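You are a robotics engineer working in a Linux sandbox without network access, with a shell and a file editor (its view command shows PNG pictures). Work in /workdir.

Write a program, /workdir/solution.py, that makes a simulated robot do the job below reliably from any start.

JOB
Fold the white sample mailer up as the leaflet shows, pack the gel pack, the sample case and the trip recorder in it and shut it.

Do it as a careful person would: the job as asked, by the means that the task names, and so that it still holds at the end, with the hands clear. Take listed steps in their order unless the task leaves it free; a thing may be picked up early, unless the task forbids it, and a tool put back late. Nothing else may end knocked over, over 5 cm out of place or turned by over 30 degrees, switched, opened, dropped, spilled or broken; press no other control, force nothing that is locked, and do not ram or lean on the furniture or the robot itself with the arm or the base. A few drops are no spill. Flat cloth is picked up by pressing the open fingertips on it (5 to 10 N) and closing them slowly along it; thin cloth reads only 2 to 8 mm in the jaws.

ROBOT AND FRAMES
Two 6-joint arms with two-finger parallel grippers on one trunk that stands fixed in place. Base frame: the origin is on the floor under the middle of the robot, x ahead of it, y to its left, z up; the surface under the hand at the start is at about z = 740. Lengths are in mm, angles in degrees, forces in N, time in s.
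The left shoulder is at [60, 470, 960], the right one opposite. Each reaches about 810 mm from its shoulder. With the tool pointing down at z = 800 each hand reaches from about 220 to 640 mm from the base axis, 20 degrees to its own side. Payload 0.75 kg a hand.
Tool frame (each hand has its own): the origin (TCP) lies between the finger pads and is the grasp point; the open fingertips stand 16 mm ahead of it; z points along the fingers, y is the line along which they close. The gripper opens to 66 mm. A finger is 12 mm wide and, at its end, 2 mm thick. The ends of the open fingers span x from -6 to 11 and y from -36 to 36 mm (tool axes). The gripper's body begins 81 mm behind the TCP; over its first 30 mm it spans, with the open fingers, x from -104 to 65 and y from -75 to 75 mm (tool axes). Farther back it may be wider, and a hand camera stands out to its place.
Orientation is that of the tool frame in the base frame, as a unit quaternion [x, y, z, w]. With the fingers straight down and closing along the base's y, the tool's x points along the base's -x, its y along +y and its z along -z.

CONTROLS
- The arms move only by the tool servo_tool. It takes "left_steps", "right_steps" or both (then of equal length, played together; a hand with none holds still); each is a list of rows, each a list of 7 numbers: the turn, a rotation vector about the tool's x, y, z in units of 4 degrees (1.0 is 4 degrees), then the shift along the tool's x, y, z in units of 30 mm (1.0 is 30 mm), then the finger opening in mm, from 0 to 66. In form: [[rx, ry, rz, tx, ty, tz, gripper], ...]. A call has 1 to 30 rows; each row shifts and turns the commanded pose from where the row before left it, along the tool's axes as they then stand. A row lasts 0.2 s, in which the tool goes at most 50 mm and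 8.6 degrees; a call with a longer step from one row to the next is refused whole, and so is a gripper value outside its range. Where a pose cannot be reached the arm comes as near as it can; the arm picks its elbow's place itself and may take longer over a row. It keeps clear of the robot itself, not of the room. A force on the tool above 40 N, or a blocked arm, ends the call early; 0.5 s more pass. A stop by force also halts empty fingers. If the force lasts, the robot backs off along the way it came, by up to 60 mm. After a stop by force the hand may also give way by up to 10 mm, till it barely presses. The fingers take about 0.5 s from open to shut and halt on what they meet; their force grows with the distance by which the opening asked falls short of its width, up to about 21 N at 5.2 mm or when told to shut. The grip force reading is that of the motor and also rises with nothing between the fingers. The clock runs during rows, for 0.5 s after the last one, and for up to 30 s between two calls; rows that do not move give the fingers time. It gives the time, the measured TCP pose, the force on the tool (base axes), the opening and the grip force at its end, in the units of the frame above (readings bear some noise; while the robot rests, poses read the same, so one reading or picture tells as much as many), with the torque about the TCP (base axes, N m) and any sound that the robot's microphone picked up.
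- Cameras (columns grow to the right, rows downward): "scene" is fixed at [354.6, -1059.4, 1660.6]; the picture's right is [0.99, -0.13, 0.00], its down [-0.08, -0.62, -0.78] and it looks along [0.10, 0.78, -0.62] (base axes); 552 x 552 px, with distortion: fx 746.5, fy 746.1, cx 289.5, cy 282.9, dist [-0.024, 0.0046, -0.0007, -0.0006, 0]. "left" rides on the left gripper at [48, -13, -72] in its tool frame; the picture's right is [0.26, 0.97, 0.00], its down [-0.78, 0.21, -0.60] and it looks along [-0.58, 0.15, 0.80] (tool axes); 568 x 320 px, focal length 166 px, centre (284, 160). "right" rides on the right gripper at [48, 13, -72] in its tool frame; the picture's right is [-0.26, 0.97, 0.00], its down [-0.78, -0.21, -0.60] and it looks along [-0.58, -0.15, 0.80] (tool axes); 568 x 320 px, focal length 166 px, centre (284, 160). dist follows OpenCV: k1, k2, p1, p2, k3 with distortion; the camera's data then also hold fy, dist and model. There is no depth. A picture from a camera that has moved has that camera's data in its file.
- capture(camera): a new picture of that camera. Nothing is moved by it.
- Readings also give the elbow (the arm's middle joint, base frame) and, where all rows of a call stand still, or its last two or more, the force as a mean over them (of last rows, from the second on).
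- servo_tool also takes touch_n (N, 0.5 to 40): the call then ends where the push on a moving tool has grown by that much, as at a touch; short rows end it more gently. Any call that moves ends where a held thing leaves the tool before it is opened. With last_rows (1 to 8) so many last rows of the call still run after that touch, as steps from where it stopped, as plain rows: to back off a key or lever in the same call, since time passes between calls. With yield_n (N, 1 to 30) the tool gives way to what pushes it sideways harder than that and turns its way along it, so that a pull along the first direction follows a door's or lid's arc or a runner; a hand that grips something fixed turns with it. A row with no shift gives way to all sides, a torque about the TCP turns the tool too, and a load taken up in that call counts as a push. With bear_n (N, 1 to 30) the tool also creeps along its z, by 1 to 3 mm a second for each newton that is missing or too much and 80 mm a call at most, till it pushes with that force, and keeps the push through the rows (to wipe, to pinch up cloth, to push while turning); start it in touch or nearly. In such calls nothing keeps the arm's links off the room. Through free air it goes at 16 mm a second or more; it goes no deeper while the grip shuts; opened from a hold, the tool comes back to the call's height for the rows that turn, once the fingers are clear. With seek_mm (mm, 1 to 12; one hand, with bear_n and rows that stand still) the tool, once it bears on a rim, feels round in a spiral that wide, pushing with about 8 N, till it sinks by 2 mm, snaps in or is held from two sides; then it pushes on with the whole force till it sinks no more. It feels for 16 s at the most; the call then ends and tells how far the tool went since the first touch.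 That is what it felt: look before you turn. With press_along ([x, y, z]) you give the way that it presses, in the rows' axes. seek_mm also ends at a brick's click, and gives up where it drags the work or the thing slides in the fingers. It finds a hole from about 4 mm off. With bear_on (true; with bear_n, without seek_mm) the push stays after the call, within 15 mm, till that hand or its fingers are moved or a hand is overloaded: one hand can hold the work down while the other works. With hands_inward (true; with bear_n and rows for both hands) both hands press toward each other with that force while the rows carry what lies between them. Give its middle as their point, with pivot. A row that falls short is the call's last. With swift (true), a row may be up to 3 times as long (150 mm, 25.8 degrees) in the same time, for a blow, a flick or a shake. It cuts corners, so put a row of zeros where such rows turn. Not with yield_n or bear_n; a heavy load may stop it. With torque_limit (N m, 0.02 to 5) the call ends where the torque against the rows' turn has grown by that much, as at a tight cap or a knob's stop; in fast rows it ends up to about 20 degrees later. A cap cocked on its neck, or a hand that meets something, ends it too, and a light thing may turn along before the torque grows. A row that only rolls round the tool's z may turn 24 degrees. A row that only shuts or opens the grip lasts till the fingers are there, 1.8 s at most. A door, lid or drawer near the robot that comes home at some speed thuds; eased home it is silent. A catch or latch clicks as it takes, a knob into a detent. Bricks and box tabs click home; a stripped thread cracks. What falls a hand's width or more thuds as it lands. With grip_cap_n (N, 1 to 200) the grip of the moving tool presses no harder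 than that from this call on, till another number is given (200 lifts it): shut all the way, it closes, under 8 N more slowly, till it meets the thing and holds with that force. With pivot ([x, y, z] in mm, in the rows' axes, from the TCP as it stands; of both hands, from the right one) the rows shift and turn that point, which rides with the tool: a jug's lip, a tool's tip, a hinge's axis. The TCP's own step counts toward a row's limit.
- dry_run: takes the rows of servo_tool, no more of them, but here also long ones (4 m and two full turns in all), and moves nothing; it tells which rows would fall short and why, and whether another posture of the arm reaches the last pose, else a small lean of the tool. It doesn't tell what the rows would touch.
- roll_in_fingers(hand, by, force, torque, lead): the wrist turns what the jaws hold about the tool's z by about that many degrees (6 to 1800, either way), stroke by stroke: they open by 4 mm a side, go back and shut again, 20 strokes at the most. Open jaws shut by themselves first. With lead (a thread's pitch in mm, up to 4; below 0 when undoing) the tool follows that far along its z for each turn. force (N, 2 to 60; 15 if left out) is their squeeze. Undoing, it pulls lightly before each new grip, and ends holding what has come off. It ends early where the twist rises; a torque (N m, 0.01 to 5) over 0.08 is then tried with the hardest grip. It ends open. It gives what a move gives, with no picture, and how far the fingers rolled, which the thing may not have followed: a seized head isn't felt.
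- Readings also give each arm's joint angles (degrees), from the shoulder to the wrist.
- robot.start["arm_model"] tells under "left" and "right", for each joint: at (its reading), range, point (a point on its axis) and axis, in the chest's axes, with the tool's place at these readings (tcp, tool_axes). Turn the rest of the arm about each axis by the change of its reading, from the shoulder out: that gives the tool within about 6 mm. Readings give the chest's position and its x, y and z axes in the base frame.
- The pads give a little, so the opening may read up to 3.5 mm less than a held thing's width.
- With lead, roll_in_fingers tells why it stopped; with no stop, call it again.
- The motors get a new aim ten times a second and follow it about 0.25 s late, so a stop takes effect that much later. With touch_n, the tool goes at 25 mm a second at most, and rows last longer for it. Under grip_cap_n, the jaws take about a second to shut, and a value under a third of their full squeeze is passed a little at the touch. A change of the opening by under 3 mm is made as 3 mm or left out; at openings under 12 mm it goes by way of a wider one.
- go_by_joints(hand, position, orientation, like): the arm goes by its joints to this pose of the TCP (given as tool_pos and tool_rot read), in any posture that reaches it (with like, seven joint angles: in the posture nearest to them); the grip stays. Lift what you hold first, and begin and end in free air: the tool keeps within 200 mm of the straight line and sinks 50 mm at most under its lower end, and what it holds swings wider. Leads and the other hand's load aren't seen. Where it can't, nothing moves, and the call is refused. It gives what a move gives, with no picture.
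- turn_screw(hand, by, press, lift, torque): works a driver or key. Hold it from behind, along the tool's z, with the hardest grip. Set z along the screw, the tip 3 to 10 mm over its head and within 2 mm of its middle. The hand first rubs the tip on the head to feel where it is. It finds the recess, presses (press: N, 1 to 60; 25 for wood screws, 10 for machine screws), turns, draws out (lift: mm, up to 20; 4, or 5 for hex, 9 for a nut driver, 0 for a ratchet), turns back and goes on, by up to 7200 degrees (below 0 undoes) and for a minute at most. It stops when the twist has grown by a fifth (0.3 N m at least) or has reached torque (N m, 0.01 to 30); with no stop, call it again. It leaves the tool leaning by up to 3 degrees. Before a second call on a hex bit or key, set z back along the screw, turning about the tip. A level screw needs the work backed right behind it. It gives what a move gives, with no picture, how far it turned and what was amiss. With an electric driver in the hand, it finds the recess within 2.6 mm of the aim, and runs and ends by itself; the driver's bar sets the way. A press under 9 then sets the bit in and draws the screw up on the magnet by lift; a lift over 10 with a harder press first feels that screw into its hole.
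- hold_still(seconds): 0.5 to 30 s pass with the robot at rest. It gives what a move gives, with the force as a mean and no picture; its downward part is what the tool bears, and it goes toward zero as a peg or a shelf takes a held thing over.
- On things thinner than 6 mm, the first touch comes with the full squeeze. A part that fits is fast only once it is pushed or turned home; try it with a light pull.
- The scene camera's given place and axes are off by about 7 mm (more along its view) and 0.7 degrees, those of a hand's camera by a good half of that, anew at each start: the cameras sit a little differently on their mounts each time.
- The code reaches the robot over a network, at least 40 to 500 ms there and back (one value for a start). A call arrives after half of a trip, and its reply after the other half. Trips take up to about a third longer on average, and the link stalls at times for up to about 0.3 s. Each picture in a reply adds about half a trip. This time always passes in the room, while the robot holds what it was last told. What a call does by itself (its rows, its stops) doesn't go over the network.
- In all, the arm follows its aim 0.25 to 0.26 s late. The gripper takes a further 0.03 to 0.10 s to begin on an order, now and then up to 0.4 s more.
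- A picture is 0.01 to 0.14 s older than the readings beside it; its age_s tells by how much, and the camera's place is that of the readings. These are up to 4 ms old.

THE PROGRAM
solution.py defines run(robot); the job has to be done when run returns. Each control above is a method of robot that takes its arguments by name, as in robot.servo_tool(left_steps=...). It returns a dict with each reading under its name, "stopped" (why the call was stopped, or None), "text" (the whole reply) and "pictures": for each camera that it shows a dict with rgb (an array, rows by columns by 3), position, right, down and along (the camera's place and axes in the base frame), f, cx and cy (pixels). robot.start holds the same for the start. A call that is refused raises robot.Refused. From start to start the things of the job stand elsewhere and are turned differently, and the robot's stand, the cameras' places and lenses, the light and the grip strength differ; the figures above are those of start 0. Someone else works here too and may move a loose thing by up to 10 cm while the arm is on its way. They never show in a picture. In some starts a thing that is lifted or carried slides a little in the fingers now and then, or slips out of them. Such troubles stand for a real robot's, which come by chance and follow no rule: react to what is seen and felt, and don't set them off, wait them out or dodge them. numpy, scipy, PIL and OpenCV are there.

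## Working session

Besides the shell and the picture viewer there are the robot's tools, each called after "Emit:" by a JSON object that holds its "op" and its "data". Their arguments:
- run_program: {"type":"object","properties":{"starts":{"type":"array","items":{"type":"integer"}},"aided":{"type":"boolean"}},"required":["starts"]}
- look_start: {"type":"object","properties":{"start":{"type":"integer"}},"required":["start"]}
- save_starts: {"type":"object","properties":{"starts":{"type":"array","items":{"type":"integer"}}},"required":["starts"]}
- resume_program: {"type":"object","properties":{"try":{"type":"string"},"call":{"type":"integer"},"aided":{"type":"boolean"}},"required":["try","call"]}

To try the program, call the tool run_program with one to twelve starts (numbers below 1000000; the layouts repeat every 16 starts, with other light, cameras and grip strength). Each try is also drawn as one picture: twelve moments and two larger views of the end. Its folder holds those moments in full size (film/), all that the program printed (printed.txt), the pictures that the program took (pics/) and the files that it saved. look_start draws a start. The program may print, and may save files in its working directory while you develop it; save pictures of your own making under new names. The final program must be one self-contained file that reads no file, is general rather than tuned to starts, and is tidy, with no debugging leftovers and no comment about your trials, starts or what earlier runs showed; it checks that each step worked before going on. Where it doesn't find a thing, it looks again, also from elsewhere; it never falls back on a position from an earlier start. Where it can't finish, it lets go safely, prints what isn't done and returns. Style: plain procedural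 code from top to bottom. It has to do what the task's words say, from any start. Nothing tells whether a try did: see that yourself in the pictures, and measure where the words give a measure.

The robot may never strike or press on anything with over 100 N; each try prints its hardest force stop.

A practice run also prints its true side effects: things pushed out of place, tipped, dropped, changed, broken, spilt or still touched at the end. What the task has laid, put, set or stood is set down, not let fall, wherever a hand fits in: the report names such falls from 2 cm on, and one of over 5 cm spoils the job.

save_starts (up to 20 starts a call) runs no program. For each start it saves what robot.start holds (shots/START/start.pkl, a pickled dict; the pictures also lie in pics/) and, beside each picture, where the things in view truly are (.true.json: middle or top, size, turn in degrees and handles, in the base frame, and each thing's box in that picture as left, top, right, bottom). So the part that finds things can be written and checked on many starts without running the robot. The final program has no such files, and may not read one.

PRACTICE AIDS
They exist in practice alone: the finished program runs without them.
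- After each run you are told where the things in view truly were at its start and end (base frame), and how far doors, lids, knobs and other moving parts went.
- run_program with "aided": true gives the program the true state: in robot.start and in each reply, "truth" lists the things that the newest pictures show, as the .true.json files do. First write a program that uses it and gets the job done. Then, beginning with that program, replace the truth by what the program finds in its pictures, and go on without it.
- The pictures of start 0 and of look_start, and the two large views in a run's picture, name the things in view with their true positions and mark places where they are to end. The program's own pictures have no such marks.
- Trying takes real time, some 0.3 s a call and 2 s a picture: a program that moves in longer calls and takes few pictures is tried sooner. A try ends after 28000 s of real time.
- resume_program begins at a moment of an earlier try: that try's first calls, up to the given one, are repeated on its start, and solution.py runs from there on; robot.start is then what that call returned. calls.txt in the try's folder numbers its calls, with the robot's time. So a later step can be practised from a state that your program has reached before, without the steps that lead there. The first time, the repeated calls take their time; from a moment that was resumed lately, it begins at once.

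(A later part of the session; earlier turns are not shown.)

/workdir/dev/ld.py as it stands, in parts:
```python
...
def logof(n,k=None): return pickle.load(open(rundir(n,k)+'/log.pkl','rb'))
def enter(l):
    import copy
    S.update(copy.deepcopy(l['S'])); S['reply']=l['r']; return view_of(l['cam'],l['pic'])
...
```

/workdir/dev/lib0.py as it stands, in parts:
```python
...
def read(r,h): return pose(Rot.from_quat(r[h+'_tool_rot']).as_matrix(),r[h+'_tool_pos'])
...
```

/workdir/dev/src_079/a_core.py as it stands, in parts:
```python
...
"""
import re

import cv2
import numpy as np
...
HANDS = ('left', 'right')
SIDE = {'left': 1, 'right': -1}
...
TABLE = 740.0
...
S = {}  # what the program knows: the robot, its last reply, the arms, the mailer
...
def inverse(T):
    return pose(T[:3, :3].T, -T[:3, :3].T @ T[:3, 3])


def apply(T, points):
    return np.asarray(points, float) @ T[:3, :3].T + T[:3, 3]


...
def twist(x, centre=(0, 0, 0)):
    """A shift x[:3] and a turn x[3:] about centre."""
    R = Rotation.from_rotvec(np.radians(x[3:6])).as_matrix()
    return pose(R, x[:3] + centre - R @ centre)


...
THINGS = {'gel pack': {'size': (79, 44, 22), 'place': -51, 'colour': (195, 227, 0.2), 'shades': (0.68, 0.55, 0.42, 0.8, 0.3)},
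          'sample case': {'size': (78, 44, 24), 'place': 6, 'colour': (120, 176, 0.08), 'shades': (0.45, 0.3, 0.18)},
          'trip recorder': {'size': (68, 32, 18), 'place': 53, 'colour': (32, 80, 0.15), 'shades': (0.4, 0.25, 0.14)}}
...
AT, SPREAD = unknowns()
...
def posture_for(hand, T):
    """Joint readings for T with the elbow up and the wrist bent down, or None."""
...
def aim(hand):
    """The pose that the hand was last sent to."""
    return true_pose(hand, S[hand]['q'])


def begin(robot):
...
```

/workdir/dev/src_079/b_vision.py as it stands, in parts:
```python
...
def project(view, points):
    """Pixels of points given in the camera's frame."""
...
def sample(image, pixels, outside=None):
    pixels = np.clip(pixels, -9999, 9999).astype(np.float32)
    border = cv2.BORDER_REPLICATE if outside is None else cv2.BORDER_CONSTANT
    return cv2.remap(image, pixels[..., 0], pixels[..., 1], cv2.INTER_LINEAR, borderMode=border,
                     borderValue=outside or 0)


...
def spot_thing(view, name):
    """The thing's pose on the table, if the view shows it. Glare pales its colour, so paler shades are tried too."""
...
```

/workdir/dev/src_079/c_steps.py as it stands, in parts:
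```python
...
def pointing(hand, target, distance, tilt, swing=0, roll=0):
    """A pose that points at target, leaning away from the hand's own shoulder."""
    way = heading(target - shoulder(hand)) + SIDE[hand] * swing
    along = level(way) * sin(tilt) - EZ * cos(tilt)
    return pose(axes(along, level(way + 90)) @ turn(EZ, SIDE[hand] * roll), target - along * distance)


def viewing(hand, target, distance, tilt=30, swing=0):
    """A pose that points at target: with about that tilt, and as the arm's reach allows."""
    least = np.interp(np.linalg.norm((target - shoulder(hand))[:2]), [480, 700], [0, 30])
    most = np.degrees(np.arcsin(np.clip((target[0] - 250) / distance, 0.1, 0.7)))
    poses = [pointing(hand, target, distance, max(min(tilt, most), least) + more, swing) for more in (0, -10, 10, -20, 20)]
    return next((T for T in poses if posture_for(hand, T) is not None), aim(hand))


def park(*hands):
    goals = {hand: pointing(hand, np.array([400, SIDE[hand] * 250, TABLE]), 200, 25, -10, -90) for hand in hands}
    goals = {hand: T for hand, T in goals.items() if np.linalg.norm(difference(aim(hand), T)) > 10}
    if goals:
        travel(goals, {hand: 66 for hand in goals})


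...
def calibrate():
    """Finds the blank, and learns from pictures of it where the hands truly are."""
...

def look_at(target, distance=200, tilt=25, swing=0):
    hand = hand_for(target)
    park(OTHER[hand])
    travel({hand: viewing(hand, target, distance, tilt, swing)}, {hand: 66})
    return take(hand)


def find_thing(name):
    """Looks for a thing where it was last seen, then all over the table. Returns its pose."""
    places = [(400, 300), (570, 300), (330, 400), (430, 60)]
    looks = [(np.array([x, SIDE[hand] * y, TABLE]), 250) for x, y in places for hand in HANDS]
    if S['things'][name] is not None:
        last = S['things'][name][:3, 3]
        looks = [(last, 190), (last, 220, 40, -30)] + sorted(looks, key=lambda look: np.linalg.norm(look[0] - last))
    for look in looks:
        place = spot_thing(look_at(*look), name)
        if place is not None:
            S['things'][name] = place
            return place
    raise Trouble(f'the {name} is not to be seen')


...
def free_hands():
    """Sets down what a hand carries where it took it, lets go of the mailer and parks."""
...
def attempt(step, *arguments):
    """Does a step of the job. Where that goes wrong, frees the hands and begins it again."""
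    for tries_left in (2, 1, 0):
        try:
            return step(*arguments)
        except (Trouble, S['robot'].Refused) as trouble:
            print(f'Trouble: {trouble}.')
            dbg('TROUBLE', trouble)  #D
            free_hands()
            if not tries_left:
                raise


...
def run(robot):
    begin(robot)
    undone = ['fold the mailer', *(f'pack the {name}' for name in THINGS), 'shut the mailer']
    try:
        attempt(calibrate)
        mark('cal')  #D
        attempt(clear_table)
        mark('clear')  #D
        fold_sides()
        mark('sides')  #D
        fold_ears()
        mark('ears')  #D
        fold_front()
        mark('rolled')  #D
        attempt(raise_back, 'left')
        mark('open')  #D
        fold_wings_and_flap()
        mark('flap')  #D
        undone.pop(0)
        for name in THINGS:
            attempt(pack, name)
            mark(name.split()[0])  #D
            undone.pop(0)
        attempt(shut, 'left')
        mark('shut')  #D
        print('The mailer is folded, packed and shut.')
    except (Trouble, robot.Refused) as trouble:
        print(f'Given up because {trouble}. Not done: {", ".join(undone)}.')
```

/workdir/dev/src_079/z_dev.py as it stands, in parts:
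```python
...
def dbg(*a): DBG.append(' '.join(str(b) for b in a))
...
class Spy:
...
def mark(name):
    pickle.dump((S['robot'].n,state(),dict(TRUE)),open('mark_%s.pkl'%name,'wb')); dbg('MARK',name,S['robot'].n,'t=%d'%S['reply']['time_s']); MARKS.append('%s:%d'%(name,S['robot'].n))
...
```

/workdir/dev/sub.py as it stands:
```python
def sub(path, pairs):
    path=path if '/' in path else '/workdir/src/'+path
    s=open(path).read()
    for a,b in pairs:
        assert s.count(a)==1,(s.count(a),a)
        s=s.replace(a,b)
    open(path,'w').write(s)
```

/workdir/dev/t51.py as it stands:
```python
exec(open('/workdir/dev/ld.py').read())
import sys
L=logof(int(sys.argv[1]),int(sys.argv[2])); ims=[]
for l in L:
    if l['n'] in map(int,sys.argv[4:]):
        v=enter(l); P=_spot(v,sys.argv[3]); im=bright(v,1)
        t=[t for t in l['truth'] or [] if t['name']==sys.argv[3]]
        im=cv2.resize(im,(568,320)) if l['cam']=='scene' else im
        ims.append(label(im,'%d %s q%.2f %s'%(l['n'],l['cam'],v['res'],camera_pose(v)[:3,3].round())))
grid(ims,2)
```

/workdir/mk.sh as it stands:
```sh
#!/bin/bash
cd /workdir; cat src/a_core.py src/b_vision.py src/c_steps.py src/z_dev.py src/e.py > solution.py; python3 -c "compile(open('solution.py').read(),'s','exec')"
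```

View /workdir/v/a.png

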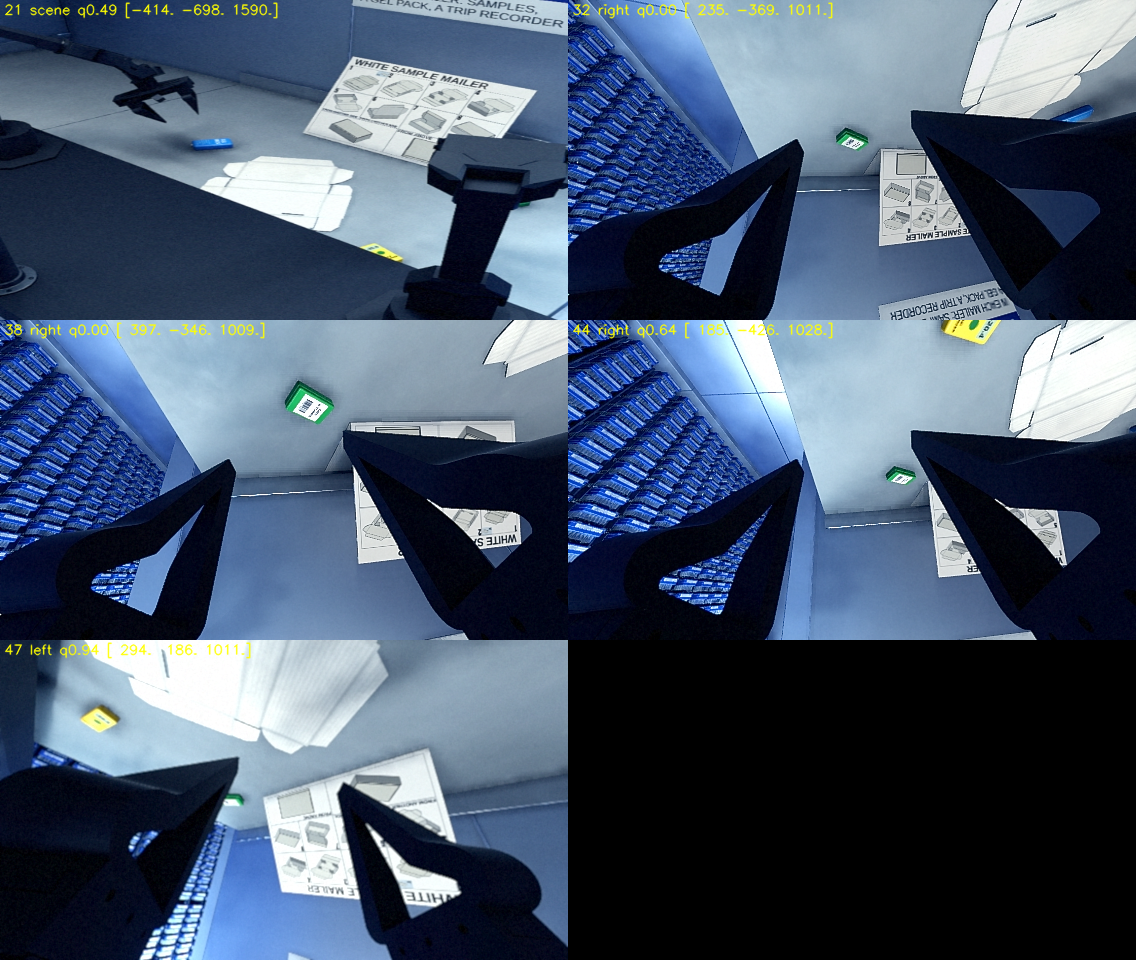

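```bash
cd /workdir; cat > dev/t52.py <<'EOF'
exec(open('/workdir/dev/ld.py').read())
L=logof(79,138); V={}
for l in L:
    if l['n'] in (32,47): V[l['cam']]=enter(l)
def cover(places):
    xs=np.arange(220,730,30); ys=np.arange(-480,481,40); C=np.zeros((len(xs),len(ys)),int)
    for x,y in places:
        for hand in HANDS:
            T=viewing(hand,np.array([x,SIDE[hand]*y,TABLE]),250,25,0); v=V[hand]
            if posture_for(hand,T) is None or np.allclose(T,aim(hand)): print('no',x,y,hand)
            cam=inverse(T@S[hand]['mount']@twist(S['x'][AT[hand,'camera']]))
            if hand=='left': print(x,y,T[:3,3].round(),posture_for(hand,T).round())
            for i,a in enumerate(xs):
                for j,b in enumerate(ys):
                    pts=apply(cam,[[a+dx,b+dy,750] for dx,dy in((0,0),(35,0),(-35,0),(0,35),(0,-35))])
                    px=project(v,pts)
                    if (pts[:,2]>20).all() and np.linalg.norm(pts[0])<480 and (sample(v['robot'],px[None],1)<.3).all(): C[i,j]+=1
    print('    ',' '.join('%4d'%y for y in ys))
    for x,r in zip(xs,C): print('%4d'%x,' '.join('%4s'%(c or '.') for c in r))
cover([(400,300),(570,300),(330,400),(430,60)])
cover([(270,260),(430,300),(590,300),(300,430),(430,60)])
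EOF
python3 dev/t52.py
```

```text
400 300 [305. 347. 967.] [ 26. -28. 138.   0.  45.   3.]
570 300 [470. 333. 967.] [ 18.   2. 109.   0.  44.   3.]
330 400 [253. 420. 977.] [ 14. -42. 143.   0.  61.   3.]
430 60 [359. 138. 967.] [ 48.   5. 106.   0.  45.   3.]
     -480 -440 -400 -360 -320 -280 -240 -200 -160 -120  -80  -40    0   40   80  120  160  200  240  280  320  360  400  440  480
 220    .    .    .    .    .    .    .    1    .    .    .    .    .    .    .    .    1    1    .    .    .    .    .    .    .
 250    .    .    .    .    .    .    .    1    1    1    .    .    .    .    .    1    1    1    .    .    .    .    .    .    .
 280    1    1    1    1    1    1    1    2    2    2    2    .    1    1    1    2    2    2    1    1    1    1    1    1    1
 310    1    1    1    1    1    1    1    2    3    3    3    2    3    2    3    3    3    2    1    1    1    1    1    1    1
 340    1    1    1    1    1    2    2    3    3    3    3    3    4    3    3    3    3    3    2    2    2    1    1    1    1
 370    1    2    2    2    2    1    1    3    3    3    3    3    4    3    3    3    2    2    2    2    2    2    2    2    2
 400    2    2    2    2    2    2    1    1    1    3    3    3    2    3    3    3    2    2    1    1    2    2    2    2    2
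 430    2    2    2    2    2    1    1    1    2    1    2    2    2    3    2    2    2    1    1    1    1    2    2    2    2
 460    2    2    2    2    2    1    1    2    1    1    1    2    2    2    2    1    1    2    2    1    1    2    2    2    2
 490    2    2    2    2    2    1    2    2    1    1    1    2    2    3    2    1    1    1    2    2    2    2    2    2    2
 520    3    3    3    3    4    4    3    3    2    2    3    3    4    3    3    3    2    3    3    3    4    3    3    3    3
 550    3    3    2    3    4    3    3    3    3    3    3    3    4    3    3    3    2    3    3    3    4    3    3    3    3
 580    2    1    1    1    3    3    3    3    2    2    3    3    4    3    3    2    2    3    3    3    3    3    1    1    2
 610    1    1    1    2    3    3    3    2    1    1    1    3    2    3    2    2    2    2    2    3    3    3    1    1    2
 640    1    1    1    2    2    2    2    2    1    .    .    .    2    2    1    1    1    2    2    2    2    2    1    1    1
 670    1    1    1    1    2    2    2    2    1    .    .    .    .    .    .    .    1    1    2    2    2    1    1    1    1
 700    1    .    1    1    1    1    2    2    .    .    .    .    .    .    .    .    .    .    1    1    1    1    1    1    1
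270 260 [252. 278. 989.] [ 45. -18. 122.   0.  70.   3.]
430 300 [334. 344. 967.] [ 25. -22. 134.   0.  44.   3.]
590 300 [489. 332. 967.] [ 18.   6. 105.   0.  45.   3.]
300 430 [251. 438. 985.] [  9. -38. 138.   0.  69.   3.]
430 60 [359. 138. 967.] [ 48.   5. 106.   0.  45.   3.]
     -480 -440 -400 -360 -320 -280 -240 -200 -160 -120  -80  -40    0   40   80  120  160  200  240  280  320  360  400  440  480
 220    .    .    .    .    .    1    1    2    1    1    .    .    .    .    1    1    2    2    1    1    .    .    .    .    .
 250    1    1    1    .    1    1    1    2    2    1    .    .    .    .    .    1    2    2    1    1    2    1    1    1    1
 280    1    1    1    2    2    2    2    3    2    2    2    .    .    .    1    2    2    3    2    2    2    2    2    1    1
 310    1    2    2    2    2    2    2    3    3    2    2    1    1    1    2    2    2    3    2    2    2    2    2    2    1
 340    2    2    2    2    1    2    2    3    3    4    2    3    4    3    2    3    4    3    2    2    2    2    2    2    2
 370    2    2    2    2    1    2    2    3    3    4    4    3    4    3    3    4    3    3    3    2    2    2    2    2    2
 400    3    3    3    3    2    2    2    2    2    4    3    4    5    3    4    3    3    2    2    2    2    2    3    3    3
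 430    3    3    3    3    1    1    2    2    3    3    3    4    4    4    3    3    3    2    2    2    1    2    3    3    3
 460    3    3    3    3    1    1    1    3    2    1    1    2    2    3    4    3    3    3    3    1    1    2    3    3    3
 490    3    3    3    2    2    1    2    2    2    1    1    2    2    2    2    2    2    3    2    2    1    2    3    3    3
 520    3    3    3    2    3    2    2    3    2    2    3    3    4    4    3    3    3    3    2    2    2    2    3    3    3
 550    3    4    2    3    3    3    3    4    2    3    3    3    4    3    3    3    2    3    3    3    3    3    3    3    3
 580    2    2    1    2    3    3    3    3    3    2    3    3    4    3    3    2    2    3    3    3    3    3    2    2    2
 610    2    1    1    3    3    3    3    3    3    2    1    3    4    3    2    2    2    3    3    3    3    3    2    1    2
 640    1    1    1    2    3    3    3    2    1    .    .    .    2    2    1    2    2    2    2    3    3    3    1    1    1
 670    1    1    1    1    2    2    2    1    1    .    .    .    .    1    .    .    1    2    2    2    2    1    1    1    1
 700    1    1    1    1    1    1    2    2    .    .    .    .    .    .    .    .    .    .    1    1    1    1    1    1    1
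```

```bash
cd /workdir; cat > dev/t53.py <<'EOF'
exec(open('/workdir/dev/ld.py').read())
L=logof(79,138); V={}
for l in L:
    if l['n'] in (32,47): V[l['cam']]=enter(l)
xs=np.arange(200,730,30); ys=np.arange(-40,521,40)
def cov(T,hand='left'):
    C=np.zeros((len(xs),len(ys)),int); v=V[hand]
    cam=inverse(T@S[hand]['mount']@twist(S['x'][AT[hand,'camera']]))
    for i,a in enumerate(xs):
        for j,b in enumerate(ys):
            pts=apply(cam,[[a+dx,b+dy,750] for dx,dy in((0,0),(35,0),(-35,0),(0,35),(0,-35))])
            px=project(v,pts)
            if (pts[:,2]>20).all() and np.linalg.norm(pts[0])<480 and (sample(v['robot'],px[None],1)<.3).all(): C[i,j]+=1
    return C
def show(*Cs):
    for i,x in enumerate(xs): print('%4d'%x,'  |  '.join(' '.join('%s'%(c or '.') for c in C[i]) for C in Cs))
def st(x,y,*a):
    T=pointing('left',np.array([x,y,TABLE]),*a); print(x,y,a,T[:3,3].round(),posture_for('left',T)); return cov(T)
print(ys)
show(st(400,250,200,25,-10,-90),st(400,250,200,25,-10,90),st(350,350,250,10,0,-90),st(350,200,250,10,0,90))
show(st(330,300,250,5,0,150),st(330,300,250,5,0,-150),st(300,400,250,5,0,-90),st(300,200,250,5,0,90))
EOF
python3 dev/t53.py
```

```text
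[-40   0  40  80 120 160 200 240 280 320 360 400 440 480 520]
400 250 (200, 25, -10, -90) [338. 308. 921.] [ 25.7 -13.  135.7  13.2  34.2  67. ]
400 250 (200, 25, -10, 90) [338. 308. 921.] [  25.7  -13.   135.8   12.8   34.1 -112.8]
350 350 (250, 10, 0, -90) [310. 367. 986.] [ 22.3 -20.9 125.8   0.3  65.3  93.3]
350 200 (250, 10, 0, 90) [318. 230. 986.] [ 42.7  -5.3 110.8   0.1  64.7 -86.7]
 200 . . . . . . . . . 1 1 1 1 . .  |  . 1 1 1 1 . . . . . . . . . .  |  . . . . . . . . . 1 1 1 1 . .  |  1 1 1 1 . . . . 1 1 . . . . .
 230 . . . . . . . . . 1 1 1 1 . .  |  . 1 1 1 1 . . . . . 1 . . . .  |  . . . . . . . . . 1 1 1 1 . .  |  1 1 1 1 1 . . 1 1 1 . . . . .
 260 . . . . . . . . 1 1 1 1 . . .  |  . 1 1 1 1 1 . . . . 1 . . . .  |  . . . . . . . . . 1 1 1 1 . .  |  1 1 1 1 1 1 1 1 1 . . . . . .
 290 . . . . . . . . 1 1 1 . . . .  |  . 1 1 1 1 1 . . . 1 1 . . . .  |  . . . . . . . . . 1 1 1 1 1 .  |  1 1 1 1 1 1 1 1 1 . . . . . .
 320 . . . . . . . 1 1 1 . . . . .  |  1 1 1 1 1 1 1 . 1 1 . . . . .  |  . . . . . . . . . 1 1 1 1 1 1  |  1 1 1 1 1 1 1 1 1 . . . . . .
 350 . . . . . . . 1 1 1 . . . . .  |  1 1 1 1 1 1 1 1 1 1 . . . . .  |  . . . . . . . . . 1 1 1 1 1 1  |  . 1 1 1 1 1 1 1 . . . . . . .
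 380 . . . . . . 1 1 1 1 1 . . . .  |  . 1 1 1 1 1 1 1 1 1 . . . . .  |  . . . . . . . . . 1 1 1 1 1 1  |  . . 1 1 1 1 1 1 . . . . . . .
 410 . . . . . . 1 1 1 1 1 1 1 . .  |  . . . 1 1 1 1 1 1 . . . . . .  |  . . . . . . . . . 1 1 1 1 1 1  |  . . 1 1 1 1 1 . . . . . . . .
 440 . . . . . 1 1 1 1 1 1 1 1 1 1  |  . . . 1 1 1 1 1 1 . . . . . .  |  . . . . . . . . 1 1 1 1 . 1 1  |  . 1 1 1 1 1 1 . . . . . . . .
 470 . . . . . 1 1 1 1 1 1 1 1 1 1  |  . . . 1 1 1 1 1 . . . . . . .  |  . . . . . . . . 1 1 1 . . . 1  |  . 1 1 1 1 1 1 . . . . . . . .
 500 . . . . 1 1 1 1 . 1 1 1 1 1 1  |  . . . 1 1 1 1 1 . . . . . . .  |  . . . . . . . . 1 1 1 . . . .  |  . 1 1 1 1 1 . . . . . . . . .
 530 . . . . 1 1 1 . . . 1 1 1 1 1  |  . . 1 1 1 1 1 1 . . . . . . .  |  . . . . . . . . 1 1 1 . . . .  |  . 1 1 1 1 1 . . . . . . . . .
 560 . . . 1 1 1 1 . . . 1 1 1 1 1  |  . . 1 1 1 1 1 . . . . . . . .  |  . . . . . . . . 1 1 1 . . . .  |  . 1 1 1 1 1 . . . . . . . . .
 590 . . . 1 1 1 1 . . . . 1 1 1 1  |  . . . 1 1 1 1 . . . . . . . .  |  . . . . . . . . 1 1 1 . . . .  |  . . 1 1 1 . . . . . . . . . .
 620 . . . 1 1 1 . . . . . 1 1 1 1  |  . . . 1 1 1 1 . . . . . . . .  |  . . . . . . . . 1 1 1 . . . .  |  . . . 1 1 . . . . . . . . . .
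 650 . . . 1 1 1 . . . . . . 1 1 .  |  . . . . 1 1 . . . . . . . . .  |  . . . . . . . . 1 1 1 . . . .  |  . . . . . . . . . . . . . . .
 680 . . . . . 1 . . . . . . . . .  |  . . . . . 1 . . . . . . . . .  |  . . . . . . . . . . . . . . .  |  . . . . . . . . . . . . . . .
 710 . . . . . . . . . . . . . . .  |  . . . . . . . . . . . . . . .  |  . . . . . . . . . . . . . . .  |  . . . . . . . . . . . . . . .
330 300 (250, 5, 0, 150) [312. 312. 989.] [  31.9  -12.7  117.4    0.1   70.3 -146.7]
330 300 (250, 5, 0, -150) [312. 312. 989.] [ 31.9 -12.6 117.4   0.2  70.3 153.2]
300 400 (250, 5, 0, -90) [279. 406. 989.] [ 16.1 -26.2 128.9   0.2  72.6  93.3]
300 200 (250, 5, 0, 90) [286. 216. 989.] [ 48.1  -4.9 109.3   0.1  70.7 -86.7]
 200 . . . . . . 1 1 1 1 . . . . .  |  . . . . 1 1 1 1 1 1 1 1 1 1 1  |  . . . . . . . . . . 1 1 1 1 1  |  1 1 1 1 1 1 . 1 1 1 . . . . .
 230 . 1 . . . . 1 1 1 1 . . . . 1  |  . . . . 1 1 1 1 1 1 1 1 1 1 1  |  . . . . . . . . . . 1 1 1 1 1  |  1 1 1 1 1 1 1 1 1 1 . . . . .
 260 . 1 1 1 . 1 1 1 1 1 1 . 1 1 1  |  . . . . . 1 1 1 1 1 1 1 1 1 1  |  . . . . . . . . . . 1 1 1 1 1  |  . 1 1 1 1 1 1 1 1 . . . . . .
 290 . 1 1 1 1 1 1 1 1 1 1 1 1 1 1  |  . . . . . . 1 1 1 1 1 1 1 . .  |  . . . . . . . . . . 1 1 1 1 1  |  . . 1 1 1 1 1 1 1 . . . . . .
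 320 . 1 1 1 1 1 1 1 1 1 1 1 1 1 1  |  . . . . . . 1 1 1 1 1 1 . . .  |  . . . . . . . . . . 1 1 1 1 1  |  . . . 1 1 1 1 1 . . . . . . .
 350 . 1 1 1 1 1 1 1 1 1 1 1 1 . .  |  . . . . . . . 1 1 1 1 . . . .  |  . . . . . . . . . . 1 1 1 1 1  |  . . 1 1 1 1 1 1 . . . . . . .
 380 . 1 1 1 1 1 1 1 1 1 . . . . .  |  . . . . . . . . 1 1 1 1 . . .  |  . . . . . . . . . . 1 1 1 . .  |  . . 1 1 1 1 1 . . . . . . . .
 410 . 1 1 1 1 1 1 . . . . . . . .  |  . . . . . . . . . 1 1 1 1 . .  |  . . . . . . . . . . 1 1 . . .  |  1 1 1 1 1 1 1 . . . . . . . .
 440 . 1 1 1 . . . . . . . . . . .  |  . . . . . . . . . 1 1 1 1 . .  |  . . . . . . . . . . 1 1 . . .  |  1 1 1 1 1 1 . . . . . . . . .
 470 . . . . . . . . . . . . . . .  |  . . . . . . . . . . 1 1 1 1 .  |  . . . . . . . . . . 1 1 1 . .  |  1 1 1 1 1 1 . . . . . . . . .
 500 . . . . . . . . . . . . . . .  |  . . . . . . . . . . . 1 1 1 1  |  . . . . . . . . . . 1 1 1 . .  |  1 1 1 1 1 . . . . . . . . . .
 530 . . . . . . . . . . . . . . .  |  . . . . . . . . . . . 1 1 1 1  |  . . . . . . . . . . 1 1 1 . .  |  . 1 1 1 1 . . . . . . . . . .
 560 . . . . . . . . . . . . . . .  |  . . . . . . . . . . . . 1 1 1  |  . . . . . . . . . . 1 1 1 . .  |  . . 1 1 . . . . . . . . . . .
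 590 . . . . . . . . . . . . . . .  |  . . . . . . . . . . . . . 1 1  |  . . . . . . . . . . 1 1 1 . .  |  . . 1 1 . . . . . . . . . . .
 620 . . . . . . . . . . . . . . .  |  . . . . . . . . . . . . . . .  |  . . . . . . . . . . 1 1 1 . .  |  . . . . . . . . . . . . . . .
 650 . . . . . . . . . . . . . . .  |  . . . . . . . . . . . . . . .  |  . . . . . . . . . . . . . . .  |  . . . . . . . . . . . . . . .
 680 . . . . . . . . . . . . . . .  |  . . . . . . . . . . . . . . .  |  . . . . . . . . . . . . . . .  |  . . . . . . . . . . . . . . .
 710 . . . . . . . . . . . . . . .  |  . . . . . . . . . . . . . . .  |  . . . . . . . . . . . . . . .  |  . . . . . . . . . . . . . . .
```

```bash
cd /workdir; python3 - <<'EOF'
exec(open('dev/sub.py').read())
sub('c_steps.py',[
("def viewing(hand, target, distance, tilt=30, swing=0):","def viewing(hand, target, distance, tilt=30, swing=0, roll=0):"),
("max(min(tilt, most), least) + more, swing) for more","max(min(tilt, most), least) + more, swing, roll) for more"),
("""def look_at(target, distance=200, tilt=25, swing=0):
""","""def look_at(target, distance=200, tilt=25, swing=0, roll=0):
"""),
("viewing(hand, target, distance, tilt, swing)}, {hand: 66})\n    return take","viewing(hand, target, distance, tilt, swing, roll)}, {hand: 66})\n    return take"),
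("""    places = [(400, 300), (570, 300), (330, 400), (430, 60)]
    looks = [(np.array([x, SIDE[hand] * y, TABLE]), 250) for x, y in places for hand in HANDS]
""","""    stances = [(400, 300, 25, 0), (330, 300, 5, 150), (570, 300, 25, 0), (330, 300, 5, -150), (430, 60, 25, 0), (330, 400, 25, 0)]
    looks = [(np.array([x, SIDE[hand] * y, TABLE]), 250, tilt, 0, roll) for x, y, tilt, roll in stances for hand in HANDS]
"""),
("""        except (Trouble, S['robot'].Refused) as trouble:
            print(f'Trouble: {trouble}.')
            dbg('TROUBLE', trouble)  #D
            free_hands()
            if not tries_left:
                raise
""","""        except (Trouble, S['robot'].Refused) as trouble:
            dbg('TROUBLE', trouble)  #D
            if not tries_left:
                raise
            print(f'Beginning a step again because {trouble}.')
            free_hands()
"""),
("""        print(f'Given up because {trouble}. Not done: {", ".join(undone)}.')
""","""        print(f'Given up because {trouble}. Not done: {", ".join(undone)}.')
        with suppress(Trouble, robot.Refused):
            free_hands()
"""),
])
sub('a_core.py',[("import re\n","import re\nfrom contextlib import suppress\n")])
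EOF
cat > src/e.py <<'EOF'
def main(robot):
    begin(Spy(robot)); calibrate(); mark('cal')
    for x,y,t,r in [(330,300,5,150),(330,300,5,-150)]:
        for h in HANDS:
            v=look_at(np.array([x,SIDE[h]*y,TABLE]),250,t,0,r)
            for n in THINGS: spot_thing(v,n)
    park(*HANDS)
EOF
./mk.sh; python3 dev/mock.py 10 | tail
```

```text
cal:20
time 107 calls 24
```

Emit:
{"op": "run_program", "data": {"starts": [138,133,129], "aided": true}}

```text
start 138: the program ran to its end; ended at 127 s after 36 calls; force stops 0; side effects: none; picture: runs/081_start138/film.png
truly, at the start (base frame, mm): white sample mailer middle [291.0, 32.0, 741.0], turned -57.0 degrees; gel pack middle [429.0, 337.0, 751.0], turned -124.0 degrees; white sample mailer inside top [292.0, 33.0, 743.0], turned -57.0 degrees; sample case middle [580.0, -257.0, 752.0], turned -26.0 degrees; trip recorder middle [245.0, -246.0, 749.0], turned -13.0 degrees; white sample mailer right front ear middle [284.0, -107.0, 741.0], turned to -0.0 degrees (shut 90.0, open 0.0); white sample mailer right side middle [352.0, -64.0, 741.0], turned to 0.0 degrees (shut 90.0, open 0.0); white sample mailer left side middle [230.0, 127.0, 741.0], turned to 0.0 degrees (shut 90.0, open 0.0); white sample mailer left back ear middle [295.0, 169.0, 741.0], turned to 0.0 degrees (shut 90.0, open 0.0); white sample mailer back wall middle [357.0, 74.0, 741.0], turned to -0.0 degrees (shut 90.0, open 0.0); white sample mailer left front ear middle [162.0, 84.0, 741.0], turned to -0.0 degrees (shut 90.0, open 0.0); white sample mailer right back ear middle [417.0, -22.0, 741.0], turned to 0.0 degrees (shut 90.0, open 0.0); white sample mailer front wall middle [225.0, -10.0, 741.0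], turned to -0.0 degrees (shut 90.0, open 0.0); white sample mailer wall top middle [204.0, -24.0, 741.0], turned to -0.0 degrees (shut 90.0, open 0.0); white sample mailer inner wall middle [183.0, -37.0, 741.0], turned to -0.0 degrees (shut 90.0, open 0.0); white sample mailer left lid wing middle [365.0, 201.0, 741.0], turned to 0.0 degrees (shut 90.0, open 0.0)
truly, at the end (base frame, mm): white sample mailer middle [291.0, 32.0, 741.0], turned -57.0 degrees; gel pack middle [429.0, 337.0, 751.0], turned -124.0 degrees; white sample mailer inside top [292.0, 33.0, 743.0], turned -57.0 degrees; sample case middle [580.0, -257.0, 752.0], turned -26.0 degrees; trip recorder middle [245.0, -246.0, 749.0], turned -13.0 degrees; white sample mailer left lid wing middle [365.0, 201.0, 741.0], turned to 0.0 degrees (shut 90.0, open 0.0); white sample mailer left back ear middle [295.0, 169.0, 741.0], turned to 0.0 degrees (shut 90.0, open 0.0); white sample mailer right front ear middle [284.0, -107.0, 741.0], turned to -0.0 degrees (shut 90.0, open 0.0); white sample mailer lid flap middle [476.0, 150.0, 741.0], turned to 0.0 degrees (shut 90.0, open 0.0); white sample mailer lid middle [418.0, 113.0, 741.0], turned to -0.0 degrees (shut 90.0, open 0.0); white sample mailer left side middle [230.0, 127.0, 741.0], turned to 0.0 degrees (shut 90.0, open 0.0); white sample mailer back wall middle [357.0, 74.0, 741.0], turned to -0.0 degrees (shut 90.0, open 0.0); white sample mailer right side middle [352.0, -64.0, 741.0], turned to 0.0 degrees (shut 90.0, open 0.0); white sample mailer left front ear middle [162.0, 84.0, 741.0], turned to -0.0 degrees (shut 90.0, open 0.0); white sample mailer right back ear middle [417.0, -22.0, 741.0], turned to 0.0 degrees (shut 90.0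, open 0.0); white sample mailer right lid wing middle [475.0, 28.0, 741.0], turned to 0.0 degrees (shut 90.0, open 0.0)
truly, parts that move: white sample mailer right front ear turns from 90 (shut) to 0 (open) degrees: -0 at the start, -0 to -0 on the way, -0 at the end; white sample mailer right side turns from 90 (shut) to 0 (open) degrees: 0 at the start, 0 to 0 on the way, 0 at the end; white sample mailer left side turns from 90 (shut) to 0 (open) degrees: 0 at the start, 0 to 0 on the way, 0 at the end; white sample mailer left back ear turns from 90 (shut) to 0 (open) degrees: 0 at the start, 0 to 0 on the way, 0 at the end; white sample mailer back wall turns from 90 (shut) to 0 (open) degrees: -0 at the start, -0 to -0 on the way, -0 at the end; white sample mailer left front ear turns from 90 (shut) to 0 (open) degrees: -0 at the start, -0 to -0 on the way, -0 at the end; white sample mailer right back ear turns from 90 (shut) to 0 (open) degrees: 0 at the start, 0 to 0 on the way, 0 at the end; white sample mailer front wall turns from 90 (shut) to 0 (open) degrees: -0 at the start, -0 to -0 on the way, -0 at the end
cal:20

start 133: the program ran to its end; ended at 122 s after 35 calls; force stops 0; side effects: none; picture: runs/081_start133/film.png
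truly, at the start (base frame, mm): white sample mailer middle [461.0, -30.0, 741.0], turned -9.0 degrees; gel pack middle [395.0, 380.0, 751.0], turned -162.0 degrees; white sample mailer inside top [461.0, -28.0, 743.0], turned -9.0 degrees; sample case middle [540.0, -251.0, 752.0], turned 103.0 degrees; trip recorder middle [274.0, -225.0, 749.0], turned -16.0 degrees; white sample mailer inner wall middle [441.0, -156.0, 741.0], turned to 0.0 degrees (shut 90.0, open 0.0); white sample mailer left back ear middle [361.0, 64.0, 741.0], turned to 0.0 degrees (shut 90.0, open 0.0); white sample mailer wall top middle [445.0, -132.0, 741.0], turned to -0.0 degrees (shut 90.0, open 0.0); white sample mailer left front ear middle [337.0, -92.0, 741.0], turned to -0.0 degrees (shut 90.0, open 0.0); white sample mailer left lid wing middle [383.0, 138.0, 741.0], turned to 0.0 degrees (shut 90.0, open 0.0); white sample mailer front wall middle [449.0, -107.0, 741.0], turned to -0.0 degrees (shut 90.0, open 0.0); white sample mailer left side middle [349.0, -12.0, 741.0], turned to 0.0 degrees (shut 90.0, open 0.0); white sample mailer back wall middle [473.0, 47.0, 741.0], turned to -0.0 degrees (shut 90.0, open 0.0); white sample mailer lid middle [484.0, 120.0, 741.0], turned to -0.0 degrees (shut 90.0, open 0.0); white sample mailer right front ear middle [560.0, -127.0, 741.0], turned to -0.0 degrees (shut 90.0, open 0.0); white sample mailer lid flap middle [495.0, 187.0, 741.0], turned to 0.0 degrees (shut 90.0, open 0.0)
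truly, at the end (base frame, mm): white sample mailer middle [461.0, -30.0, 741.0], turned -9.0 degrees; gel pack middle [395.0, 380.0, 751.0], turned -162.0 degrees; sample case middle [540.0, -251.0, 752.0], turned 103.0 degrees; trip recorder middle [274.0, -225.0, 749.0], turned -16.0 degrees; white sample mailer left lid wing middle [383.0, 138.0, 741.0], turned to 0.0 degrees (shut 90.0, open 0.0); white sample mailer inner wall middle [441.0, -156.0, 741.0], turned to 0.0 degrees (shut 90.0, open 0.0); white sample mailer lid flap middle [495.0, 187.0, 741.0], turned to 0.0 degrees (shut 90.0, open 0.0); white sample mailer wall top middle [445.0, -132.0, 741.0], turned to -0.0 degrees (shut 90.0, open 0.0); white sample mailer left front ear middle [337.0, -92.0, 741.0], turned to -0.0 degrees (shut 90.0, open 0.0); white sample mailer front wall middle [449.0, -107.0, 741.0], turned to -0.0 degrees (shut 90.0, open 0.0); white sample mailer lid middle [484.0, 120.0, 741.0], turned to -0.0 degrees (shut 90.0, open 0.0); white sample mailer left back ear middle [361.0, 64.0, 741.0], turned to 0.0 degrees (shut 90.0, open 0.0); white sample mailer right front ear middle [560.0, -127.0, 741.0], turned to -0.0 degrees (shut 90.0, open 0.0); white sample mailer back wall middle [473.0, 47.0, 741.0], turned to -0.0 degrees (shut 90.0, open 0.0); white sample mailer left side middle [349.0, -12.0, 741.0], turned to 0.0 degrees (shut 90.0, open 0.0); white sample mailer right lid wing middle [586.0, 106.0, 741.0], turned to 0.0 degrees (shut 90.0, open 0.0)
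truly, parts that move: white sample mailer inner wall turns from 90 (shut) to 0 (open) degrees: 0 at the start, 0 to 0 on the way, 0 at the end; white sample mailer left back ear turns from 90 (shut) to 0 (open) degrees: 0 at the start, 0 to 0 on the way, 0 at the end; white sample mailer wall top turns from 90 (shut) to 0 (open) degrees: -0 at the start, -0 to -0 on the way, -0 at the end; white sample mailer left front ear turns from 90 (shut) to 0 (open) degrees: -0 at the start, -0 to -0 on the way, -0 at the end; white sample mailer left lid wing turns from 90 (shut) to 0 (open) degrees: 0 at the start, 0 to 0 on the way, 0 at the end; white sample mailer front wall turns from 90 (shut) to 0 (open) degrees: -0 at the start, -0 to -0 on the way, -0 at the end; white sample mailer left side turns from 90 (shut) to 0 (open) degrees: 0 at the start, 0 to 0 on the way, 0 at the end; white sample mailer back wall turns from 90 (shut) to 0 (open) degrees: -0 at the start, -0 to -0 on the way, -0 at the end
cal:19

start 129: the program ran to its end; ended at 121 s after 35 calls; force stops 0; side effects: none; picture: runs/081_start129/film.png
truly, at the start (base frame, mm): white sample mailer middle [312.0, -12.0, 741.0], turned -83.0 degrees; gel pack middle [385.0, 304.0, 751.0], turned 99.0 degrees; white sample mailer inside top [313.0, -11.0, 743.0], turned -83.0 degrees; sample case middle [434.0, -217.0, 752.0], turned 81.0 degrees; trip recorder middle [324.0, -229.0, 749.0], turned -121.0 degrees; white sample mailer left side middle [298.0, 101.0, 741.0], turned to 0.0 degrees (shut 90.0, open 0.0); white sample mailer left back ear middle [375.0, 110.0, 741.0], turned to 0.0 degrees (shut 90.0, open 0.0); white sample mailer right side middle [326.0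, -124.0, 741.0], turned to 0.0 degrees (shut 90.0, open 0.0); white sample mailer right back ear middle [402.0, -114.0, 741.0], turned to 0.0 degrees (shut 90.0, open 0.0); white sample mailer right front ear middle [246.0, -134.0, 741.0], turned to -0.0 degrees (shut 90.0, open 0.0); white sample mailer left front ear middle [218.0, 91.0, 741.0], turned to -0.0 degrees (shut 90.0, open 0.0); white sample mailer left lid wing middle [452.0, 109.0, 741.0], turned to 0.0 degrees (shut 90.0, open 0.0); white sample mailer back wall middle [389.0, -2.0, 741.0], turned to -0.0 degrees (shut 90.0, open 0.0); white sample mailer right lid wing middle [477.0, -95.0, 741.0], turned to 0.0 degrees (shut 90.0, open 0.0); white sample mailer front wall middle [234.0, -21.0, 741.0], turned to -0.0 degrees (shut 90.0, open 0.0); white sample mailer lid middle [462.0, 7.0, 741.0], turned to -0.0 degrees (shut 90.0, open 0.0)
truly, at the end (base frame, mm): white sample mailer middle [312.0, -12.0, 741.0], turned -83.0 degrees; gel pack middle [385.0, 304.0, 751.0], turned 99.0 degrees; white sample mailer inside top [313.0, -11.0, 743.0], turned -83.0 degrees; sample case middle [434.0, -217.0, 752.0], turned 81.0 degrees; trip recorder middle [324.0, -229.0, 749.0], turned -121.0 degrees; white sample mailer right side middle [326.0, -124.0, 741.0], turned to 0.0 degrees (shut 90.0, open 0.0); white sample mailer right front ear middle [246.0, -134.0, 741.0], turned to -0.0 degrees (shut 90.0, open 0.0); white sample mailer right back ear middle [402.0, -114.0, 741.0], turned to 0.0 degrees (shut 90.0, open 0.0); white sample mailer left side middle [298.0, 101.0, 741.0], turned to 0.0 degrees (shut 90.0, open 0.0); white sample mailer left lid wing middle [452.0, 109.0, 741.0],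 turned to 0.0 degrees (shut 90.0, open 0.0); white sample mailer left front ear middle [218.0, 91.0, 741.0], turned to -0.0 degrees (shut 90.0, open 0.0); white sample mailer right lid wing middle [477.0, -95.0, 741.0], turned to 0.0 degrees (shut 90.0, open 0.0); white sample mailer front wall middle [234.0, -21.0, 741.0], turned to -0.0 degrees (shut 90.0, open 0.0); white sample mailer back wall middle [389.0, -2.0, 741.0], turned to -0.0 degrees (shut 90.0, open 0.0); white sample mailer wall top middle [209.0, -24.0, 741.0], turned to -0.0 degrees (shut 90.0, open 0.0); white sample mailer inner wall middle [185.0, -27.0, 741.0], turned to -0.0 degrees (shut 90.0, open 0.0)
truly, parts that move: white sample mailer left side turns from 90 (shut) to 0 (open) degrees: 0 at the start, 0 to 0 on the way, 0 at the end; white sample mailer left back ear turns from 90 (shut) to 0 (open) degrees: 0 at the start, 0 to 0 on the way, 0 at the end; white sample mailer right side turns from 90 (shut) to 0 (open) degrees: 0 at the start, 0 to 0 on the way, 0 at the end; white sample mailer right back ear turns from 90 (shut) to 0 (open) degrees: 0 at the start, 0 to 0 on the way, 0 at the end; white sample mailer right front ear turns from 90 (shut) to 0 (open) degrees: -0 at the start, -0 to -0 on the way, -0 at the end; white sample mailer left front ear turns from 90 (shut) to 0 (open) degrees: -0 at the start, -0 to -0 on the way, -0 at the end; white sample mailer left lid wing turns from 90 (shut) to 0 (open) degrees: 0 at the start, 0 to 0 on the way, 0 at the end; white sample mailer back wall turns from 90 (shut) to 0 (open) degrees: -0 at the start, -0 to -0 on the way, -0 at the end
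cal:19
```

```bash
cd /workdir; for s in 138 133 129; do grep "spot\|miss\|STOP" runs/081_start$s/dbg.txt | grep -v "q0.00 None None" | cut -c1-140; echo; done; python3 dev/t51.py 81 138 'trip recorder' $(grep "spot.*trip" runs/081_start138/dbg.txt | cut -d' ' -f1)
```

```text
23 spot left gel pack q0.60 None ([429.0, 337.0, 751.0], -34.0, 0)
23 spot left sample case q0.00 None ([580.0, -257.0, 752.0], 64.0, 0)
23 spot left trip recorder q0.97 (array([ 245.1, -243.8]), 77) ([245.0, -246.0, 749.0], 77.0, 0)
28 spot right gel pack q0.47 None ([429.0, 337.0, 751.0], -34.0, 0)
28 spot right sample case q0.00 None ([580.0, -257.0, 752.0], 64.0, 0)
28 spot right trip recorder q1.00 (array([ 243.4, -244.8]), 76) ([245.0, -246.0, 749.0], 77.0, 0)
32 spot left gel pack q1.00 (array([428.4, 336.2]), 146) ([429.0, 337.0, 751.0], -34.0, 0)
32 spot left sample case q0.00 None ([580.0, -257.0, 752.0], 64.0, 0)
32 spot left trip recorder q0.00 None ([245.0, -246.0, 749.0], 77.0, 0)
35 spot right gel pack q0.09 None ([429.0, 337.0, 751.0], -34.0, 0)
35 spot right sample case q0.00 None ([580.0, -257.0, 752.0], 64.0, 0)
35 spot right trip recorder q0.99 (array([ 243.4, -245.3]), 77) ([245.0, -246.0, 749.0], 77.0, 0)

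22 spot left gel pack q0.63 None ([395.0, 380.0, 751.0], -72.0, 0)
22 spot left sample case q0.00 None ([540.0, -251.0, 752.0], 193.0, 0)
22 spot left trip recorder q0.94 (array([ 273.2, -220.7]), 75) ([274.0, -225.0, 749.0], 74.0, 0)
27 spot right gel pack q0.64 None ([395.0, 380.0, 751.0], -72.0, 0)
27 spot right sample case q0.00 None ([540.0, -251.0, 752.0], 193.0, 0)
27 spot right trip recorder q1.00 (array([ 273. , -223.5]), 73) ([274.0, -225.0, 749.0], 74.0, 0)
31 spot left gel pack q1.00 (array([395.6, 380.4]), -71) ([395.0, 380.0, 751.0], -72.0, 0)
31 spot left sample case q0.00 None ([540.0, -251.0, 752.0], 193.0, 0)
31 spot left trip recorder q0.00 None ([274.0, -225.0, 749.0], 74.0, 0)
34 spot right gel pack q0.50 None ([395.0, 380.0, 751.0], -72.0, 0)
34 spot right sample case q0.00 None ([540.0, -251.0, 752.0], 193.0, 0)
34 spot right trip recorder q1.00 (array([ 272.7, -223.3]), 70) ([274.0, -225.0, 749.0], 74.0, 0)

22 spot left gel pack q1.00 (array([384.1, 302.6]), 9) ([385.0, 304.0, 751.0], 189.0, 0)
22 spot left sample case q0.48 None ([434.0, -217.0, 752.0], 171.0, 0)
22 spot left trip recorder q0.92 (array([ 323.4, -234.8]), -26) ([324.0, -229.0, 749.0], -31.0, 0)
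27 spot right gel pack q0.51 None ([385.0, 304.0, 751.0], 189.0, 0)
27 spot right sample case q0.24 None ([434.0, -217.0, 752.0], 171.0, 0)
27 spot right trip recorder q1.00 (array([ 323.7, -231.5]), -30) ([324.0, -229.0, 749.0], -31.0, 0)
31 spot left gel pack q0.92 (array([383.4, 302.7]), 8) ([385.0, 304.0, 751.0], 189.0, 0)
31 spot left sample case q0.00 None ([434.0, -217.0, 752.0], 171.0, 0)
31 spot left trip recorder q0.00 None ([324.0, -229.0, 749.0], -31.0, 0)
34 spot right gel pack q0.58 None ([385.0, 304.0, 751.0], 189.0, 0)
34 spot right sample case q0.00 None ([434.0, -217.0, 752.0], 171.0, 0)
34 spot right trip recorder q1.00 (array([ 324.1, -231.8]), -31) ([324.0, -229.0, 749.0], -31.0, 0)
```

View /workdir/v/a.png

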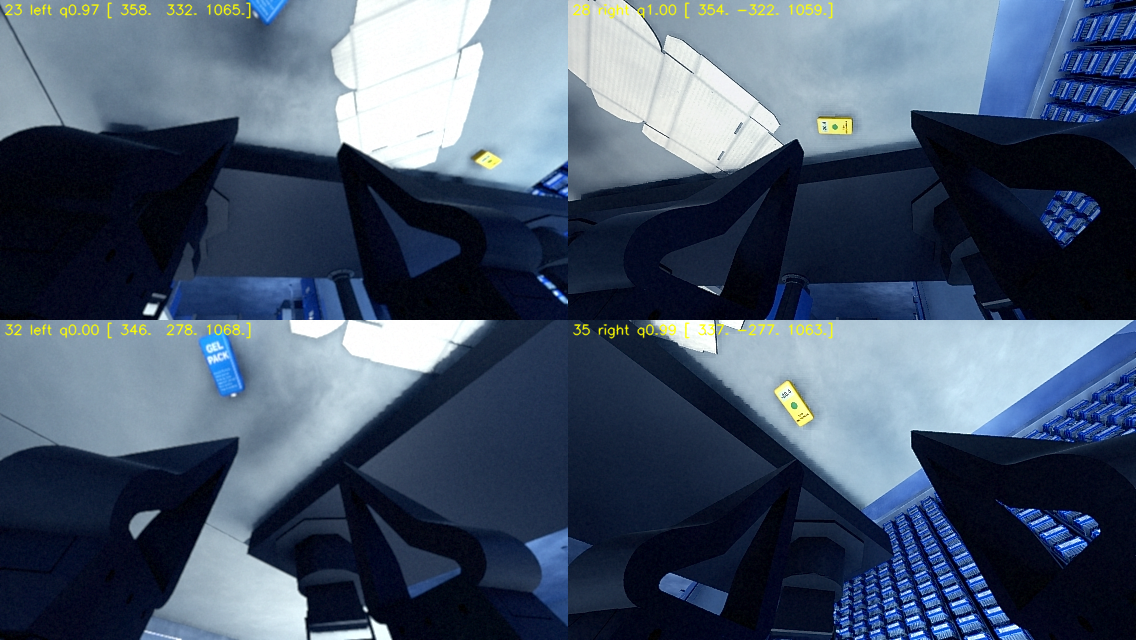

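```bash
cd /workdir && cat final.sh mk.sh && printf 'def main(robot):\n    full(Spy(robot))\n' > src/e.py && ./mk.sh && (timeout 500 python3 dev/mock.py 1 2>&1 | tail -15); ./final.sh; wc solution.py; python3 -m pyflakes solution.py; grep -n -i -E "dbg|#D|trial|start [0-9]|run [0-9]|open\(|pickle|truth" solution.py
```

```text
#!/bin/bash
# builds the clean program from src (drops the dev-only lines)
cd /workdir; cat src/a_core.py src/b_vision.py src/c_steps.py | grep -v '#D$' > solution.py
python3 -c "compile(open('solution.py').read(),'s','exec')" && ! grep -nE 'dbg|\bsh\(|mark\(|TRUE|truth' solution.py
#!/bin/bash
cd /workdir; cat src/a_core.py src/b_vision.py src/c_steps.py src/z_dev.py src/e.py > solution.py; python3 -c "compile(open('solution.py').read(),'s','exec')"
   !! call 271 bend<raise_back<attempt hands 19 low 103 leaflet 505 platform 63 body-card 58 fingers-card 0
   !! call 283 bend<fold_on_lid<attempt hands 74 low 93 leaflet 484 platform 116 body-card 1 fingers-card 0
   !! call 294 travel<take_hold<th hands 124 low 103 leaflet 532 platform 112 body-card 85 fingers-card 11
   !! call 297 bend<fold_on_lid<attempt hands 39 low 91 leaflet 538 platform 85 body-card 1 fingers-card 0
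   !! call 409 travel<park<lid_stays_down hands 94 low 140 leaflet 457 platform 85 body-card 4 fingers-card 0
The mailer is folded, packed and shut.
cal:19 clear:68 laid:86 sides:130 ears:190 front:221 down:236 rolled:256 open:276 flap:322 gel:342 sample:362 trip:381 shut:427
time 948 calls 347
 1923 11706 85850 solution.py
721:        trial = x.copy()
722:        trial[AT[panel]] = angle
723:        strength = match_edges(view, trial, 1, chosen)[1]
724:        eye = inverse(edge_frames(view, trial)[list(PANELS).index(panel)])[:3, 3] - [*PANELS[panel][1], CARD / 2]
python3.13: No module named pyflakes
```

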